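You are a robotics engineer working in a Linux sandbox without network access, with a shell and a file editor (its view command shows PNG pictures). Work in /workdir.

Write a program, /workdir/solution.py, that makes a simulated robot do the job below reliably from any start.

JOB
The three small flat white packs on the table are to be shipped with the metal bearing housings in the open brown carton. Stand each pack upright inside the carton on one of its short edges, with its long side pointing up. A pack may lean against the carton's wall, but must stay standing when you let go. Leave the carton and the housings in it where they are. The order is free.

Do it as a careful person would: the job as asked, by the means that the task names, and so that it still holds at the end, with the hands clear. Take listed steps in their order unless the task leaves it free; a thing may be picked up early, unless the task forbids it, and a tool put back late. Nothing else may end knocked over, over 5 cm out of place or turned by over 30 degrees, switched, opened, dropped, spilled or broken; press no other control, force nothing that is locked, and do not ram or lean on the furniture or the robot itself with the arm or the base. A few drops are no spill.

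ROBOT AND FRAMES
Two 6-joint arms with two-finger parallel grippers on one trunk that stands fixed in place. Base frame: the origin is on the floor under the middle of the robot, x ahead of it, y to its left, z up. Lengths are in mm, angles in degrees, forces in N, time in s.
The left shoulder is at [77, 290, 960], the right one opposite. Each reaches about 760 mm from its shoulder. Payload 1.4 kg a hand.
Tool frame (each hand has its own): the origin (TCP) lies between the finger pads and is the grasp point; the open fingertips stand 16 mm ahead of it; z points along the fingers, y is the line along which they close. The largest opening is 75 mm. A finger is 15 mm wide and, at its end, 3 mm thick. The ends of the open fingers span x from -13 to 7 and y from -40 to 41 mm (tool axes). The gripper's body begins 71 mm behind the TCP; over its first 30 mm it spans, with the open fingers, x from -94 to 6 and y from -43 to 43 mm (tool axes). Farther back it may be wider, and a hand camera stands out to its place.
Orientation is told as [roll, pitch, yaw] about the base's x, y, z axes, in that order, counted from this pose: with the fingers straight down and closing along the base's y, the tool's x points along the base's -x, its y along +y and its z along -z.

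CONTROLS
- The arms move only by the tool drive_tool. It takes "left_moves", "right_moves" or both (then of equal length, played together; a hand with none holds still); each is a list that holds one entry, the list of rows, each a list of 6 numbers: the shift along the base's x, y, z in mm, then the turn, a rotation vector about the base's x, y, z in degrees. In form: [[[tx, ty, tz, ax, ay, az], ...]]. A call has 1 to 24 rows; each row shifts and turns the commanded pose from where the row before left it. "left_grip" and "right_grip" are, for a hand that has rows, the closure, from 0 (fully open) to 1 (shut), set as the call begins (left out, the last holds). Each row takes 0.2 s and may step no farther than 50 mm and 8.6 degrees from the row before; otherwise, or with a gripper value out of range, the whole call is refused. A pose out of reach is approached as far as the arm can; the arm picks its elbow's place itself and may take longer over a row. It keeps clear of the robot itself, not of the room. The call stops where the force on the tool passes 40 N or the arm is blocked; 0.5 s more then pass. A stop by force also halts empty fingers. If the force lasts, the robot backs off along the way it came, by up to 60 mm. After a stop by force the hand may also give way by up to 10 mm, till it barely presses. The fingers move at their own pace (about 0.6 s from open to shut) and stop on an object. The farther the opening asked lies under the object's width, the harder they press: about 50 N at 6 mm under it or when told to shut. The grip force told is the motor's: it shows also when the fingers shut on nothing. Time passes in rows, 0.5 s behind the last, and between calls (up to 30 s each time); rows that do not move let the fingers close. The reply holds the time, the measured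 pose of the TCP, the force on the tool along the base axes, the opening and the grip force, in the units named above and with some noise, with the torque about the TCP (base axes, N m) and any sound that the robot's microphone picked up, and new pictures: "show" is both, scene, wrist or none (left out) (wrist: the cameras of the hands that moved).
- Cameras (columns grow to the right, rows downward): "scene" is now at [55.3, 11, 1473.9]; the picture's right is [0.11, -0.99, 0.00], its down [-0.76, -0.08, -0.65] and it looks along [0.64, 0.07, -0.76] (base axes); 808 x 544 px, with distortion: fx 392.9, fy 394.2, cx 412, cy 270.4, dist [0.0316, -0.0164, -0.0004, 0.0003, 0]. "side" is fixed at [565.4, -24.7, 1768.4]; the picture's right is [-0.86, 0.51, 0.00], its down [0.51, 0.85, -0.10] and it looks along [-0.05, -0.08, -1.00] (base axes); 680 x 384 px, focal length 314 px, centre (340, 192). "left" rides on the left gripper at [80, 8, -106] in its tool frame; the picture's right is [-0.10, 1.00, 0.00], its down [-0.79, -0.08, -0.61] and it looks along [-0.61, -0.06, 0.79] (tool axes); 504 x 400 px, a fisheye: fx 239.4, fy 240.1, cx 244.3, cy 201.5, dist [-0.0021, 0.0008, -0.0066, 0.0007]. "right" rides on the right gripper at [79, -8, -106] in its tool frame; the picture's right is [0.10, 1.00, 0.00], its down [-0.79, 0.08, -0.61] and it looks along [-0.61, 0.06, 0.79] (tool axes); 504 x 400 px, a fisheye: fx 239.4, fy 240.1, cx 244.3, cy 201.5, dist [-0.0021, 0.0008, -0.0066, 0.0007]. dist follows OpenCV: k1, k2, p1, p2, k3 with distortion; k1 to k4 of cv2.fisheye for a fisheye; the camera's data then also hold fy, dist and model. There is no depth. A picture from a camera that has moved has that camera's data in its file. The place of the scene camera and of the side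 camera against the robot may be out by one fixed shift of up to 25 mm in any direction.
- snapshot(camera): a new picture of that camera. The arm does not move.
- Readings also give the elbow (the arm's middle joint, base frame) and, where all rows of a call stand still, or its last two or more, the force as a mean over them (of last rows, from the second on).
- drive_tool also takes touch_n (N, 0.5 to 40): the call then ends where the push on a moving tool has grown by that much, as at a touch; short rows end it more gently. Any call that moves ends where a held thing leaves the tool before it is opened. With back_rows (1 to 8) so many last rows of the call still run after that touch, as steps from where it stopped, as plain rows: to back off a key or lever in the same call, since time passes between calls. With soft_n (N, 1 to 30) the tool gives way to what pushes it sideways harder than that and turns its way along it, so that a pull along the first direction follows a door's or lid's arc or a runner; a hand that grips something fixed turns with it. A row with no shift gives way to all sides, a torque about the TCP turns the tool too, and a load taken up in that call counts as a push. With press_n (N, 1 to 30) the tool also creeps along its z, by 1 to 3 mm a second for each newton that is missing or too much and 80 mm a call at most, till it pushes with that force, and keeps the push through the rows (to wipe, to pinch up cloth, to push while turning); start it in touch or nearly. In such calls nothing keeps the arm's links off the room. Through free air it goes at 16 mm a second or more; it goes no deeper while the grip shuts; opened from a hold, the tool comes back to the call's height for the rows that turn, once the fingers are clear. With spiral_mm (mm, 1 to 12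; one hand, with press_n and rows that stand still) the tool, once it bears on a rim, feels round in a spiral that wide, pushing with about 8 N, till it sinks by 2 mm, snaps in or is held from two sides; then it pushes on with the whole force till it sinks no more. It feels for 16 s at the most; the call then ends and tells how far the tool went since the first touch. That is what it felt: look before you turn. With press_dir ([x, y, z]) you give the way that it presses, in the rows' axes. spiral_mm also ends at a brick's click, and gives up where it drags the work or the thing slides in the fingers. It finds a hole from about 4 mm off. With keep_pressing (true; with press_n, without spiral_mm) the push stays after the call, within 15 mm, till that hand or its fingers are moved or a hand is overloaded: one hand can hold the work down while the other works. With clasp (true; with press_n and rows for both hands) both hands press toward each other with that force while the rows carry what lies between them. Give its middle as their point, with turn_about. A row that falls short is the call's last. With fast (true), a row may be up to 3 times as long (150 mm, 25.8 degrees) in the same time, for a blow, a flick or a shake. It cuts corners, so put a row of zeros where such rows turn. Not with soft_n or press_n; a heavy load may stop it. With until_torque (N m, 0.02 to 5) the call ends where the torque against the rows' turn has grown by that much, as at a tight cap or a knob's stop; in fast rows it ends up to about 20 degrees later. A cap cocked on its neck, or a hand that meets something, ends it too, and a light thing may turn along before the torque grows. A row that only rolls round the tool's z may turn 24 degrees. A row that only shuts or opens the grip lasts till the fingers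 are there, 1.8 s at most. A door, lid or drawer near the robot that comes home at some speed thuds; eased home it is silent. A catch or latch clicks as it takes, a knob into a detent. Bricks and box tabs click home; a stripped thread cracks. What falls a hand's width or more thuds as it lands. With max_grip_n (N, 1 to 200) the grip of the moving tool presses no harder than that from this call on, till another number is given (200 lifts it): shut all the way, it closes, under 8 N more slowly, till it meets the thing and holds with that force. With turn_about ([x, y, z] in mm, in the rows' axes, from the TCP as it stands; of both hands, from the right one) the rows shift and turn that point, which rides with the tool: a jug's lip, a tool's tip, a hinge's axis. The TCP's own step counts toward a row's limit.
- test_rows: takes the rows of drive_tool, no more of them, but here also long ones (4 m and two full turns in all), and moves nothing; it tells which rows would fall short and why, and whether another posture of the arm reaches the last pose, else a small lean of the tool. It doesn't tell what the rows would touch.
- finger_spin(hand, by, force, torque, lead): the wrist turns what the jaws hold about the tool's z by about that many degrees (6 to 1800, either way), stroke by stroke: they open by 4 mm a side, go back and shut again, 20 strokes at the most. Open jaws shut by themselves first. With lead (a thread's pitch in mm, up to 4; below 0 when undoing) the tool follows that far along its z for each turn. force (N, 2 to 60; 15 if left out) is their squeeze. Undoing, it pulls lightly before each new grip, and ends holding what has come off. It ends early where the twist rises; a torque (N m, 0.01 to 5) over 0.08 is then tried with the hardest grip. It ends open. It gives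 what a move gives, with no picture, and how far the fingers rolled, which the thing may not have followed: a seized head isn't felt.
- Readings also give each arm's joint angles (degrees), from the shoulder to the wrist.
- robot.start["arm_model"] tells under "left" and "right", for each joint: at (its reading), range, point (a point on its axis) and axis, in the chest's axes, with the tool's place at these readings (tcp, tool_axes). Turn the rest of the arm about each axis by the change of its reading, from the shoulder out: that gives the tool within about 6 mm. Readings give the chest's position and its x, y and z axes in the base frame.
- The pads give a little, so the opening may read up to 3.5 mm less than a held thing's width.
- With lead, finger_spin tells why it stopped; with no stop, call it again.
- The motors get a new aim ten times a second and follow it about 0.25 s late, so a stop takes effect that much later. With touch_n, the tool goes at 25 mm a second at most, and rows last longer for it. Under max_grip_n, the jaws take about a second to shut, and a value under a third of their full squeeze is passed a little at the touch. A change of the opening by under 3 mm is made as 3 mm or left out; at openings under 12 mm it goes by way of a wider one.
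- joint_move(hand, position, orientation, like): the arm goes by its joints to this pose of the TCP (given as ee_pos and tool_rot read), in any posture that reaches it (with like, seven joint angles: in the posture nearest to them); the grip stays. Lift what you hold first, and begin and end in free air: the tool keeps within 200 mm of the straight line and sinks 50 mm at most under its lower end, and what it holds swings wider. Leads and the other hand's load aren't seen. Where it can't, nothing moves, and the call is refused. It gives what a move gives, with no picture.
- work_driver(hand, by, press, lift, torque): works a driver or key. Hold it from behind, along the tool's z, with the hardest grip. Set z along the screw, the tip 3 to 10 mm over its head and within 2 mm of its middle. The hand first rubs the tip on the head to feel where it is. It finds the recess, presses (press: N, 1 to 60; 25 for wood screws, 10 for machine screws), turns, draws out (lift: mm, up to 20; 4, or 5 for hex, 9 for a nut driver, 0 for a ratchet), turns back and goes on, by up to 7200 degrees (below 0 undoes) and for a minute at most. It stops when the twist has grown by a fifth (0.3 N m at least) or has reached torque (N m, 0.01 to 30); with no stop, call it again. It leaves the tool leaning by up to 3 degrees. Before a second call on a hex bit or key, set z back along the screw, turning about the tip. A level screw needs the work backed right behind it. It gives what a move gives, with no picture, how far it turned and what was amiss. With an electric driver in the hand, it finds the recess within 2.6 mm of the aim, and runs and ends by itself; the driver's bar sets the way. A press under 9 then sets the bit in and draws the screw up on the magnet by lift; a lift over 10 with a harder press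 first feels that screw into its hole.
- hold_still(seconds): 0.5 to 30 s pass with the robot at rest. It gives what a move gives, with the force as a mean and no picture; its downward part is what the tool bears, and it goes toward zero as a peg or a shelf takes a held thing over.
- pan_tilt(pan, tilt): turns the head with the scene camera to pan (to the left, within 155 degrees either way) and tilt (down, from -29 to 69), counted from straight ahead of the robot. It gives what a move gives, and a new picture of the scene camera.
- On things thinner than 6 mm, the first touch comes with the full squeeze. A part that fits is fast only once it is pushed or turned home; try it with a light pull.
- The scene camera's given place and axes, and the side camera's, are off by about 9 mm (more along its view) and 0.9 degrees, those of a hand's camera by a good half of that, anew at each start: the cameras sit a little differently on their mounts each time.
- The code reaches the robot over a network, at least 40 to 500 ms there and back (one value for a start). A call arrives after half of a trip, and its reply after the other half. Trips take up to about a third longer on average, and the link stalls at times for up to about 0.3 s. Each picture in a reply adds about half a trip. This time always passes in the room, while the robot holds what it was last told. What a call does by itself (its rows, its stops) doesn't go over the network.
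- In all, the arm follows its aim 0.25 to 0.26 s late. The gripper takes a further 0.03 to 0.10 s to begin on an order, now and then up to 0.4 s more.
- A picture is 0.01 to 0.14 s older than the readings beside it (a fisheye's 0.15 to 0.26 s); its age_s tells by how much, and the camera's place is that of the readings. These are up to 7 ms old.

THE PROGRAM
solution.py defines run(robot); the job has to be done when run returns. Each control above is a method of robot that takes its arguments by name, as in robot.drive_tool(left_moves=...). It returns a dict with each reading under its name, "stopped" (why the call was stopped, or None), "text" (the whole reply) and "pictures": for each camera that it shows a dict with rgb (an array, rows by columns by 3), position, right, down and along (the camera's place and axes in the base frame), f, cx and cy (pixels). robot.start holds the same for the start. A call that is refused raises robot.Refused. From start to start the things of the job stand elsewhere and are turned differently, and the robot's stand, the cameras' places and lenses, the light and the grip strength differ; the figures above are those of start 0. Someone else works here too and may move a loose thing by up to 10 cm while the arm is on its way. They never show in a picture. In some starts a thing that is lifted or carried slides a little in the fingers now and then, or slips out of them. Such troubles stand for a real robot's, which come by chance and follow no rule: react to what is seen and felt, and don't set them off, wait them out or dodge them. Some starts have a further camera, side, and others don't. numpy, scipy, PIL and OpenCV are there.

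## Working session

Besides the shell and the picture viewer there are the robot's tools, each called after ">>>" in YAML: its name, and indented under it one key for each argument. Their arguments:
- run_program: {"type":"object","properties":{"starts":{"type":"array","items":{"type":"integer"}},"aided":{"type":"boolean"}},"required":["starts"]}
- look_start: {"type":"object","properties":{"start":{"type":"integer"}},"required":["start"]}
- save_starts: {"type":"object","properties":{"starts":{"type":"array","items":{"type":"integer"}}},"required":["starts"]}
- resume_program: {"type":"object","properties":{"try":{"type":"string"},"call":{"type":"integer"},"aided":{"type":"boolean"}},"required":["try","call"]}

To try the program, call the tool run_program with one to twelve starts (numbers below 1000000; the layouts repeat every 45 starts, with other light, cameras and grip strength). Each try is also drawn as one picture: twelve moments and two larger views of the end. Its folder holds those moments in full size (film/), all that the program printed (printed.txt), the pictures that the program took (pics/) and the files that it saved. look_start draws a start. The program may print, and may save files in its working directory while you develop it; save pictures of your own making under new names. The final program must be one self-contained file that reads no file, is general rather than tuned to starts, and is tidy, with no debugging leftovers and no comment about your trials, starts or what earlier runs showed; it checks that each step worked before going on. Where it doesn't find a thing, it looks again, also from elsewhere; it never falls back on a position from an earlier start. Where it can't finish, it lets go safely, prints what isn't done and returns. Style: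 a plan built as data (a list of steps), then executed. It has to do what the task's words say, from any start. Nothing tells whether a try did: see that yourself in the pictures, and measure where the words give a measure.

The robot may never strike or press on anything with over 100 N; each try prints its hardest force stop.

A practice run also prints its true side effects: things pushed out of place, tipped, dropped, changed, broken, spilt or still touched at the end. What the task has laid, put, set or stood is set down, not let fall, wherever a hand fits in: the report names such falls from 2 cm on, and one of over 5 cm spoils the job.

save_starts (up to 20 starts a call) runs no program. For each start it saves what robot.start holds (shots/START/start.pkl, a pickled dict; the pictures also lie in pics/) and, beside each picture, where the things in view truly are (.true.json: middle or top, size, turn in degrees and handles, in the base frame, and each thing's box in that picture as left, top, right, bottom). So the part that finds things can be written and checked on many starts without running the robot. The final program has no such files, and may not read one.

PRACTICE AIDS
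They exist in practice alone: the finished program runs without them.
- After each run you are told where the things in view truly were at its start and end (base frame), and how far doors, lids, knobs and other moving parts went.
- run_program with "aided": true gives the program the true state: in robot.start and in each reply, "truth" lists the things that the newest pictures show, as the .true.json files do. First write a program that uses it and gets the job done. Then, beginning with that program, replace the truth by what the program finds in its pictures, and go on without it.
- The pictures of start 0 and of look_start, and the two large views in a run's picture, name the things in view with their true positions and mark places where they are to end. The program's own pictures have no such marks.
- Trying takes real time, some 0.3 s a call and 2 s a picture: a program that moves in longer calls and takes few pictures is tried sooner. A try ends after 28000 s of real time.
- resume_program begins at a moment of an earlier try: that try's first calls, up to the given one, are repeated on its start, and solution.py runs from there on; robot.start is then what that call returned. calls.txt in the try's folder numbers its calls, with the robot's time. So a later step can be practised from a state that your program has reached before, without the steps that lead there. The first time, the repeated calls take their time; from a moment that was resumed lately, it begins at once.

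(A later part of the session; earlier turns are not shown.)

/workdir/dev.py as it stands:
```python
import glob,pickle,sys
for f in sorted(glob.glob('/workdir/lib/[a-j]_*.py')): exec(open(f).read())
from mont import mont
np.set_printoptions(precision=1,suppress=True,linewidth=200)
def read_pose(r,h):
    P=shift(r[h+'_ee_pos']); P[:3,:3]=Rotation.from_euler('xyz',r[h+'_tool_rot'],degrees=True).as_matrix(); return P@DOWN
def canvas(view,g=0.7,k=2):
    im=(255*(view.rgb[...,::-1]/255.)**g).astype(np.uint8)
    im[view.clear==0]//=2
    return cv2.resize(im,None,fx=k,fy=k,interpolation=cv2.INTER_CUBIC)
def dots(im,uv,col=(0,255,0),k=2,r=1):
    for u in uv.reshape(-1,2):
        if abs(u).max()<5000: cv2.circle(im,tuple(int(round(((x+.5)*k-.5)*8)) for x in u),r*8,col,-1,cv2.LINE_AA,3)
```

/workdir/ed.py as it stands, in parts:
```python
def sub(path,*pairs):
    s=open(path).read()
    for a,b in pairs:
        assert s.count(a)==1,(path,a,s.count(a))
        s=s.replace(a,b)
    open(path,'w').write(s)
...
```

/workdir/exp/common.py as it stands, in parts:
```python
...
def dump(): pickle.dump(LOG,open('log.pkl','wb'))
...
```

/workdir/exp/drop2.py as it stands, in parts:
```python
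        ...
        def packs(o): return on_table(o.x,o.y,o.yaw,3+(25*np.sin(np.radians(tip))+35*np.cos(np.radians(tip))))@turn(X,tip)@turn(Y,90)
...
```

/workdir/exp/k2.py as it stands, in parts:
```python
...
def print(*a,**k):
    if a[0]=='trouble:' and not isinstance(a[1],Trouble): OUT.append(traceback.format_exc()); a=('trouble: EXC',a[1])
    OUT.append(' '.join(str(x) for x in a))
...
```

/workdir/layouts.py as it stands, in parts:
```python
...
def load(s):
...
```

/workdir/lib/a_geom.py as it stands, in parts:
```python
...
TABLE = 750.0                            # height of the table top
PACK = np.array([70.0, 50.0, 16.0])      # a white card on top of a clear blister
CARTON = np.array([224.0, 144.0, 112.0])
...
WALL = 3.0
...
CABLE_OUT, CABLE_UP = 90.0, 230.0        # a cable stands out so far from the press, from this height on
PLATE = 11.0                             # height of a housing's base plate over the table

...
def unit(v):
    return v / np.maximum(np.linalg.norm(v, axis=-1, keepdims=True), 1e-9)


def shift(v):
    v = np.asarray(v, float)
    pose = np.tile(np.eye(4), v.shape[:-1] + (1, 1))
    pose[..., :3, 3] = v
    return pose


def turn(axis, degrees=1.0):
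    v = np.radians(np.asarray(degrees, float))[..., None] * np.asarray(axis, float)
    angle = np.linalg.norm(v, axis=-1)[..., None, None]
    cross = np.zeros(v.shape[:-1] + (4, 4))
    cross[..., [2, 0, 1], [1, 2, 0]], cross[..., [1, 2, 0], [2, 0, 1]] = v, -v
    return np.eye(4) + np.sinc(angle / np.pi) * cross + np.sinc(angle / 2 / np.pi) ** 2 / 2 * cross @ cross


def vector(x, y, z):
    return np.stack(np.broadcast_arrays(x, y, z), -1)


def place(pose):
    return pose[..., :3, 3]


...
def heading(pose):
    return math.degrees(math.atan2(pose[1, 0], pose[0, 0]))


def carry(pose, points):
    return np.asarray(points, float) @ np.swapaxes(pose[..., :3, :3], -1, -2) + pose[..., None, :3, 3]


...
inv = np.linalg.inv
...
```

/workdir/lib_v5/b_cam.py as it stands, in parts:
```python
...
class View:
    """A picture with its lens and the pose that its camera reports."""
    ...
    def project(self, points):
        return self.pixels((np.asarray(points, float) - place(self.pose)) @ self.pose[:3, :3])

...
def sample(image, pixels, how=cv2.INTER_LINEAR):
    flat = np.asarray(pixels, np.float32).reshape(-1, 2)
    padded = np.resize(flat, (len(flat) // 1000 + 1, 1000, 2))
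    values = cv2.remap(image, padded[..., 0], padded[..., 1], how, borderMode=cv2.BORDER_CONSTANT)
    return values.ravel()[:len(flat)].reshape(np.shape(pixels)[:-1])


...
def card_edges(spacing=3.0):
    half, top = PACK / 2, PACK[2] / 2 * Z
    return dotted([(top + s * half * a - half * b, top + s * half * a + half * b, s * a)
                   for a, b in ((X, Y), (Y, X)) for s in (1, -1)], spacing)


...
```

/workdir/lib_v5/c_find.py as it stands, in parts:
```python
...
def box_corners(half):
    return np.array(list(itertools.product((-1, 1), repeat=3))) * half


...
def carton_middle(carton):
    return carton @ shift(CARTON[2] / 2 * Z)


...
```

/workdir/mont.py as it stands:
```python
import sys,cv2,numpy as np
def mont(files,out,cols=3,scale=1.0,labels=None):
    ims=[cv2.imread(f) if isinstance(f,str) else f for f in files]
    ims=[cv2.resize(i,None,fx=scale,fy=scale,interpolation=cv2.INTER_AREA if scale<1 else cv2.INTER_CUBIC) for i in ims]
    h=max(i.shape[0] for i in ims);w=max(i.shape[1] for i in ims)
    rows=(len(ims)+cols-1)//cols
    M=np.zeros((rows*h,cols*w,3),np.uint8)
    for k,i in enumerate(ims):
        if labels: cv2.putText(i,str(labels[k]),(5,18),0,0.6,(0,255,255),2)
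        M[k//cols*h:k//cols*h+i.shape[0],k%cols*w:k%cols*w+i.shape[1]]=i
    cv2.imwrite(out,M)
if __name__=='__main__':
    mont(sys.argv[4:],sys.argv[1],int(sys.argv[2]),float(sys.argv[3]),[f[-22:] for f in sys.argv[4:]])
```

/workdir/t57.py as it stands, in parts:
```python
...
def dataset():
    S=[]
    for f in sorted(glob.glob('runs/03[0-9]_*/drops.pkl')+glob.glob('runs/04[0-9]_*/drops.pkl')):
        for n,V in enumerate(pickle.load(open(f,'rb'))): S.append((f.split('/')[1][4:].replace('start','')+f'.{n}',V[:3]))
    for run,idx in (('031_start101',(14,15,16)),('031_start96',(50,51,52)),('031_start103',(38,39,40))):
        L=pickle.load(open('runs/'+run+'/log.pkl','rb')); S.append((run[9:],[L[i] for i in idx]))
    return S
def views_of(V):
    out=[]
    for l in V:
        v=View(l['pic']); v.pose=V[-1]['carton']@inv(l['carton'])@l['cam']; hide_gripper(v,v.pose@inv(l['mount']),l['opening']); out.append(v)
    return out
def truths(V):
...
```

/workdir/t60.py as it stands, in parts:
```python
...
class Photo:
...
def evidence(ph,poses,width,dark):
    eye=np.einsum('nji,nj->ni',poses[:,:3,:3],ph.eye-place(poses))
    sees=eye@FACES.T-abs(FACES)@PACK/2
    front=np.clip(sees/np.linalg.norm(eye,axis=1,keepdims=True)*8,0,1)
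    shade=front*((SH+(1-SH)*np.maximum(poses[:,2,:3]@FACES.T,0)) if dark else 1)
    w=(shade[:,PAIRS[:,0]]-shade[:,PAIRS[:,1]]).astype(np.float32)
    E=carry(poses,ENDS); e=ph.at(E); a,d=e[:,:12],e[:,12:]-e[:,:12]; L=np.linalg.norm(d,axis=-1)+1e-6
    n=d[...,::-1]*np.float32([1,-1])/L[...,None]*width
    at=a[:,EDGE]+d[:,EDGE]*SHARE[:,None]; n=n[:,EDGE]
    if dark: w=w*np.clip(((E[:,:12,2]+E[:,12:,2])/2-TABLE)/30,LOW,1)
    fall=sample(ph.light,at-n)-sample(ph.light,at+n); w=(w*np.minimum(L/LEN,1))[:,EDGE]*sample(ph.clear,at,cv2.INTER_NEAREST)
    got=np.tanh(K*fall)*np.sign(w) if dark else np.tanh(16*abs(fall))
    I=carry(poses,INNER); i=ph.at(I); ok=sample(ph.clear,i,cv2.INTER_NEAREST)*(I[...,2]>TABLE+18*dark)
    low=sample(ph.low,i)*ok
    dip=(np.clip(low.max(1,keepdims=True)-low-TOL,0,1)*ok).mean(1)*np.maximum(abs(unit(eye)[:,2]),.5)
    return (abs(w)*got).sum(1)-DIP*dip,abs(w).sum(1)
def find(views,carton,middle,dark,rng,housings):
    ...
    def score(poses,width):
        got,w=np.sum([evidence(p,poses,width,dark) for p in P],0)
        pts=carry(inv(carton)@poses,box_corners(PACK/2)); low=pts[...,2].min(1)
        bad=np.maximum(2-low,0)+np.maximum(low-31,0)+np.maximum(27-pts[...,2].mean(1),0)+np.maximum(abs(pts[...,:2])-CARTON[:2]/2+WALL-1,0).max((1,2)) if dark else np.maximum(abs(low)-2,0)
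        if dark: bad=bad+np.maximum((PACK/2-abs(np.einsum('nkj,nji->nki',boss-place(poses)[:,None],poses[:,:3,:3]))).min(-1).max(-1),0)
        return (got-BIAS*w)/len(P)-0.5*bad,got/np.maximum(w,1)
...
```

View /workdir/v/a.png

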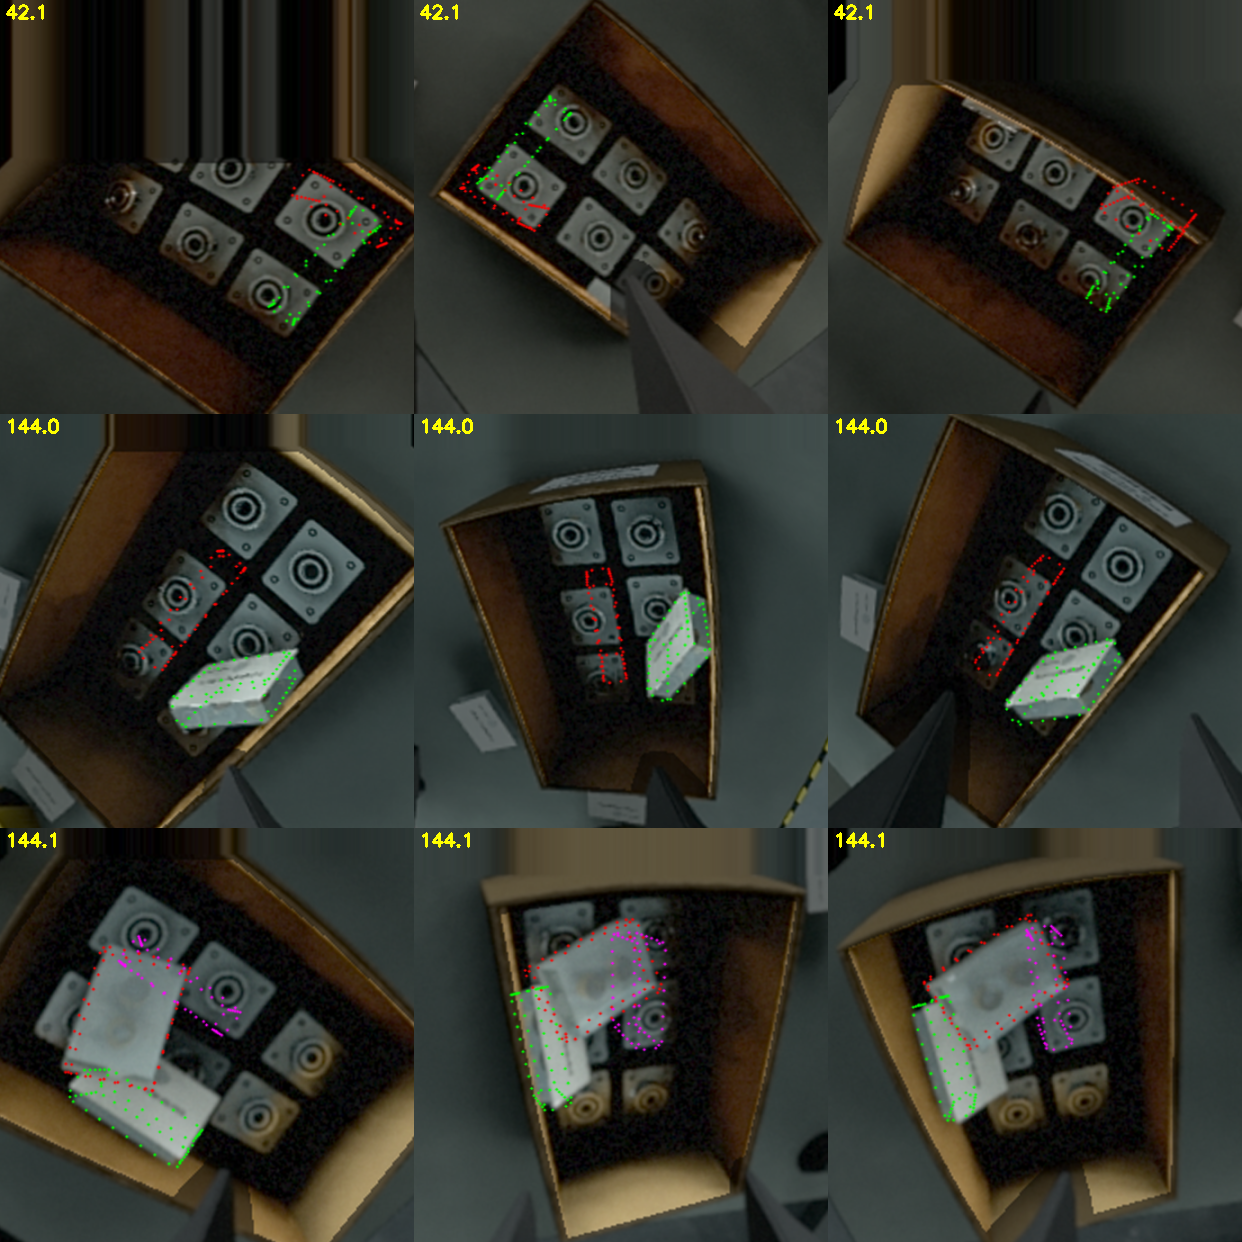

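```bash
cd /workdir && cp -r lib lib_v6 && export OMP_NUM_THREADS=1; cat > lib/g_stray.py <<'E'


# ----------------------------------------------------------------------------- finding a pack however it has fallen

FACES = np.vstack([np.eye(3), -np.eye(3)])
EDGE_FACES = np.array([(a, b) for a, b in itertools.combinations(range(6), 2) if (a - b) % 3]).T
EDGE_RUNS = np.cross(*FACES[EDGE_FACES]) * PACK
EDGE_ENDS = np.concatenate([FACES[EDGE_FACES].sum(0) * PACK / 2 + way * EDGE_RUNS for way in (-0.5, 0.5)])
EDGE_LENGTHS = np.linalg.norm(EDGE_RUNS, axis=1)
DOT_EDGES = np.repeat(np.arange(12), np.round(EDGE_LENGTHS / 9).astype(int))
DOT_SHARES = np.concatenate([(np.arange(n, dtype=np.float32) + 0.5) / n for n in np.bincount(DOT_EDGES)])[:, None]
CORE = vector(*np.mgrid[-28:29:14, -18:19:12].reshape(2, -1), 0)


class LevelView:
    """A picture redrawn on a level plane, a pixel to the millimetre, with only the carton's inside or outside."""

    def __init__(self, view, carton, middle, inside, known):
        self.eye, self.corner = place(view.pose), np.r_[middle[:2] - 200, TABLE + 40]
        pixels = view.project(self.corner + vector(*np.mgrid[:400, :400][::-1], 0))
        red, green, blue = np.moveaxis(cv2.GaussianBlur(view.rgb, (0, 0), 0.7), -1, 0)
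        self.light = sample(np.log(np.maximum(1.4 * blue - 0.4 * red, 0) + 10), pixels)
        self.darkest = cv2.erode(sample(np.log(green + 10), pixels), np.ones((7, 7), np.uint8))
        self.inside = inside
        if inside:
            self.clear = self.cover(carry(carton, box_corners(CARTON / 2 - WALL - 2)[::2] * (X + Y) + CARTON * Z))
        else:
            self.clear = 1 - self.cover(carry(carton_middle(carton), box_corners(CARTON / 2 + 2)))
        self.clear *= sample(view.clear, pixels, cv2.INTER_NEAREST)
        for pack in known:
            self.clear *= 1 - self.cover(carry(pack, box_corners(PACK / 2 + 3)))

    def at(self, points):
        share = (self.corner[2] - self.eye[2]) / (points[..., 2:] - self.eye[2])
        return (self.eye + (points - self.eye) * share - self.corner)[..., :2].astype(np.float32)

    def cover(self, points):
        return cv2.fillConvexPoly(np.zeros((400, 400), np.uint8), cv2.convexHull(self.at(points).astype(np.int32)), 1)

    def evidence(self, packs, width):
        """About how many centimetres of each pack's edges show, less what speaks against it: a pack has no dark spots."""
        eye = np.einsum("nji,nj->ni", packs[:, :3, :3], self.eye - place(packs))
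        facing = np.clip(8 * (eye @ FACES.T - abs(FACES) @ PACK / 2) / np.linalg.norm(eye, axis=1, keepdims=True), 0, 1)
        shade = facing * (0.6 + 0.4 * np.maximum(packs[:, 2, :3] @ FACES.T, 0))
        ends = carry(packs, EDGE_ENDS)
        start, end = np.split(self.at(ends), 2, axis=1)
        length = np.linalg.norm(end - start, axis=-1) + 1e-6
        weight = np.subtract(*shade.T[EDGE_FACES]).T * np.minimum(length / EDGE_LENGTHS, 1)
        if self.inside:
            weight *= np.clip((ends[:, :12, 2] + ends[:, 12:, 2] - 2 * TABLE) / 60, 0.3, 1)
        dots = start[:, DOT_EDGES] + (end - start)[:, DOT_EDGES] * DOT_SHARES
        across = ((end - start)[..., ::-1] * np.float32([width, -width]) / length[..., None])[:, DOT_EDGES]
        fall = sample(self.light, dots - across) - sample(self.light, dots + across)
        weight = weight[:, DOT_EDGES] * sample(self.clear, dots, cv2.INTER_NEAREST)
        core = carry(packs, CORE)
        shown = sample(self.clear, self.at(core), cv2.INTER_NEAREST) * (core[..., 2] > TABLE + 18 * self.inside)
        light = sample(self.darkest, self.at(core)) * shown
        spots = (np.clip(light.max(1, keepdims=True) - light - 0.4, 0, 1) * shown).mean(1)
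        return ((weight * np.tanh((4 if self.inside else 8) * fall) - 0.4 * abs(weight)).sum(1)
                - 30 * spots * np.maximum(abs(unit(eye)[:, 2]), 0.5))


def resting_poses(rng, carton, middle, inside, count=60000):
    """Random poses in which a pack may have come to rest in the carton, or on the table about a place."""
    yaw = np.where(rng.random(count) < 0.5, rng.uniform(0, 180, count), rng.normal(rng.choice((0, 90), count), 5))
    lean = rng.normal(0, rng.choice((3, 10, 25) if inside else (1, 1, 15), (count, 1)), (count, 3))
    poses = turn(Z, yaw) @ turn(lean) @ turn(np.eye(3), (90, 90, 0))[rng.integers(0, 3, count)]
    half = abs(poses[:, :3, :3]) @ PACK / 2
    spread = np.clip(rng.uniform(-1.15, 1.15, (count, 2)), -1, 1)
    if not inside:
        return shift(np.c_[middle[:2] + 120 * spread, TABLE + half[:, 2]]) @ turn(Z, heading(carton)) @ poses
    height = np.maximum(half[:, 2] + rng.choice((3, 3, PLATE, 20, BOSS[1]), count), rng.uniform(28, 38, count))
    return carton @ shift(np.c_[spread * (CARTON[:2] / 2 - WALL - 2 - half[:, :2]), height]) @ poses


def find_stray(views, carton, housings, middle, known):
    """The likeliest pose of a pack besides the known ones, in the carton or on the table about a place, and its score."""
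    def score_of(packs, width):
        corners = carry(inv(carton) @ packs, box_corners(PACK / 2))
        lowest, out = corners[..., 2].min(1), (abs(corners[..., :2]) - CARTON[:2] / 2).max(-1)
        within = (PACK / 2 - abs(np.einsum("nkj,nji->nki", solid - place(packs)[:, None], packs[:, :3, :3]))).min(-1)
        faults = [within.max(-1)] + ([2 - lowest, lowest - BOSS[1] - 1, out.max(1) + WALL - 1] if inside
                                     else [abs(lowest) - 2, -out.min(1) - 2])
        return np.mean([level.evidence(packs, width) for level in levels], 0) - np.maximum(faults, 0).sum(0) / 2

    inside, rng = in_carton(carton, middle), np.random.default_rng(len(views))
    levels = [LevelView(view, carton, middle, inside, known) for view in views]
    boss = np.array([(0, 0, -2), (9, 0, -2), (-9, 0, -2), (0, 9, -2), (0, -9, -2), (0, 0, -14)]) + BOSS[1] * Z
    solid = np.vstack([carry(carton, boss + (x, y, 0)) for x, y in housings] + [carry(pack, CORE) for pack in known])
    poses = resting_poses(rng, carton, middle, inside)[:, None]
    for width, keep, brood, spread in ((4, 600, 15, 4), (3, 300, 25, 3), (2.2, 120, 40, 2), (1.6, 40, 80, 1.2),
                                       (1.5, 15, 150, 0.7), (1.5, 8, 150, 0.4), (1.5, 1, 1, 0)):
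        parts = np.array_split(poses.reshape(-1, 4, 4), 12)
        scores = np.concatenate([score_of(part, width) for part in parts if len(part)]).reshape(poses.shape[:2])
        best = np.argsort(-scores.max(1))[:keep]
        change = rng.normal(0, spread, (keep, brood, 6)) * (rng.random((keep, brood, 6)) < 0.6)
        change[:, 0] = 0
        poses = poses[best, scores[best].argmax(1), None] @ shift(0.8 * change[..., :3]) @ turn(1.8 * change[..., 3:])
    return poses[0, 0], scores.max()


def in_carton(carton, point):
    return (abs(place(inv(carton) @ shift(point))[:2]) < CARTON[:2] / 2).all()
E
python - <<'E'
from ed import *
sub('lib/a_geom.py',("PLATE = 11.0 ","BOSS = (13.0, 30.0)                      # radius of a housing's boss, and its height over the table\nPLATE = 11.0 "))
E
cat > t61.py <<'E'
from t57 import *
import time
ims=[];lab=[]
for name,V in dataset():
    if sys.argv[1:] and name not in sys.argv[1:]: continue
    views=views_of(V); C=V[-1]['carton']; T=truths(V); H=V[0].get('housings',[]); H=H if len(H) else [(x,y) for x in (-62,0,62) for y in (-28,28)]
    if 'drop' in V[0] and not in_carton(C,place(V[0]['drop'])): mid=place(V[0]['drop']); n=2
    elif name=='37.0': mid=carry(C,[(-123,137,0)])[0]; n=2
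    else: mid=place(C); T=[(p,t) for p,t in T if abs(p[0])<112 and abs(p[1])<72]; n=len(T)+1
    cs=[canvas(v,.6) for v in views]; out=name+('' if in_carton(C,mid) else ' T'); known=[]; t=time.time()
    for k in range(n):
        p,s=find_stray(views,C,H,mid,known); known.append(p); e=place(inv(C)@p); tr=min(T,key=lambda t:np.linalg.norm(t[0]-e)) if T else (e,0)
        out+=f"|{s:.1f} e{np.linalg.norm(tr[0]-e):.0f} {np.degrees(np.arccos(abs(p[2,2]))):.0f}/{min(tr[1],180-tr[1])}"
        for v,c in zip(views,cs): dots(c,v.project(carry(p,EDGE_ENDS[DOT_EDGES]+EDGE_RUNS[DOT_EDGES]*DOT_SHARES)),[(0,255,0),(0,0,255),(255,0,255),(255,255,0)][k])
    print(out,end='   ')
    for v,c in zip(views,cs): ims.append(cv2.getRectSubPix(c,(400,400),tuple(map(float,2*v.project(place(known[0])))))); lab.append(name)
print((time.time()-t)/n)
if sys.argv[1:]: mont(ims,'v/a.png',6,0.55,lab)
E
python t61.py
```

```text
24.0|2.2 e0 76/0   24.1|1.5 e0 73/0   24.2|15.4 e2 7/0|1.8 e27 66/0   34.0|9.9 e3 88/90|0.6 e32 12/90   34.1|7.8 e3 89/90|0.3 e45 81/90   37.0 T|7.9 e2 5/0|0.6 e155 74/0   37.1|3.2 e0 83/0   37.2|16.3 e2 3/0|1.3 e45 72/0   42.0|6.2 e4 89/90|-0.0 e36 81/90   42.1|2.1 e10 90/90|1.2 e43 67/90   42.2|2.5 e11 88/90|2.6 e120 87/90   9.0|3.7 e0 58/0   136.0 T|0.7 e5 2/0|-0.1 e57 78/0   136.1 T|0.3 e561 88/0|0.5 e553 89/0   136.2 T|12.4 e4 1/0|1.5 e142 89/0   137.0 T|13.9 e3 1/0|1.1 e82 4/0   137.1|10.2 e1 90/90|0.5 e28 57/90   137.2 T|5.4 e6 89/90|0.0 e167 89/90   138.0 T|14.1 e6 6/0|11.3 e6 12/0   138.1|12.6 e2 3/11|3.7 e18 14/11   138.2|13.8 e1 4/10|10.1 e2 11/27|3.7 e41 59/10   142.0|6.6 e3 77/77|0.1 e11 80/77   142.1 T|12.1 e8 8/0|-0.6 e38 87/77   143.0 T|14.0 e2 4/0|1.1 e179 9/0   144.0|9.1 e8 74/74|2.2 e28 57/74   144.1|6.5 e2 25/28|8.4 e5 69/56|1.7 e35 4/56   144.2 T|7.5 e4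 87/90|2.9 e141 4/90   101|3.3 e6 89/90|1.4 e105 89/90   96|11.8 e2 25/22|3.5 e3 89/90|3.5 e6 88/90|1.4 e49 77/22   103|7.1 e13 87/90|4.2 e14 88/90|2.3 e3 89/90|2.2 e25 78/90   2.906928539276123
```

```bash
cd /workdir && export OMP_NUM_THREADS=1; cat > t62.py <<'E'
from dev import *
S=[]
for f in sorted(glob.glob('runs/0[23][0-9]_*/log.pkl')):
    try: L=pickle.load(open(f,'rb'))
    except Exception: continue
    for i,l in enumerate(L):
        fl=[t for t in l.get('truth') or [] if t['name']=='blister pack' and t['tilt']>170 and t['centre'][2]<765 and t['centre'][2]>740]
        if fl and 'pack' in l and np.linalg.norm(place(l['pack'])-fl[0]['centre'])<50: S.append((f.split('/')[1],i,l,fl[0]))
print([(a,i,l['step']) for a,i,l,t in S])
ims=[];lab=[]
for a,i,l,t in S[:12]:
    v=View(l['pic']); v.pose=l['cam']; c=canvas(v,.8); dots(c,v.project(carry(l['pack'],card_edges(8)[0])))
    ims.append(cv2.getRectSubPix(c,(400,400),tuple(map(float,2*v.project(place(l['pack'])))))); lab.append(f'{a[9:]} {i}')
mont(ims,'v/a.png',4,0.8,lab); pickle.dump(S,open('v/flipped.pkl','wb'))
E
python t62.py
```

```text
[('031_start112', 11, 'grip'), ('031_start112', 12, 'grip'), ('031_start128', 52, 'drag'), ('031_start128', 53, 'grip'), ('031_start128', 54, 'grip')]
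```

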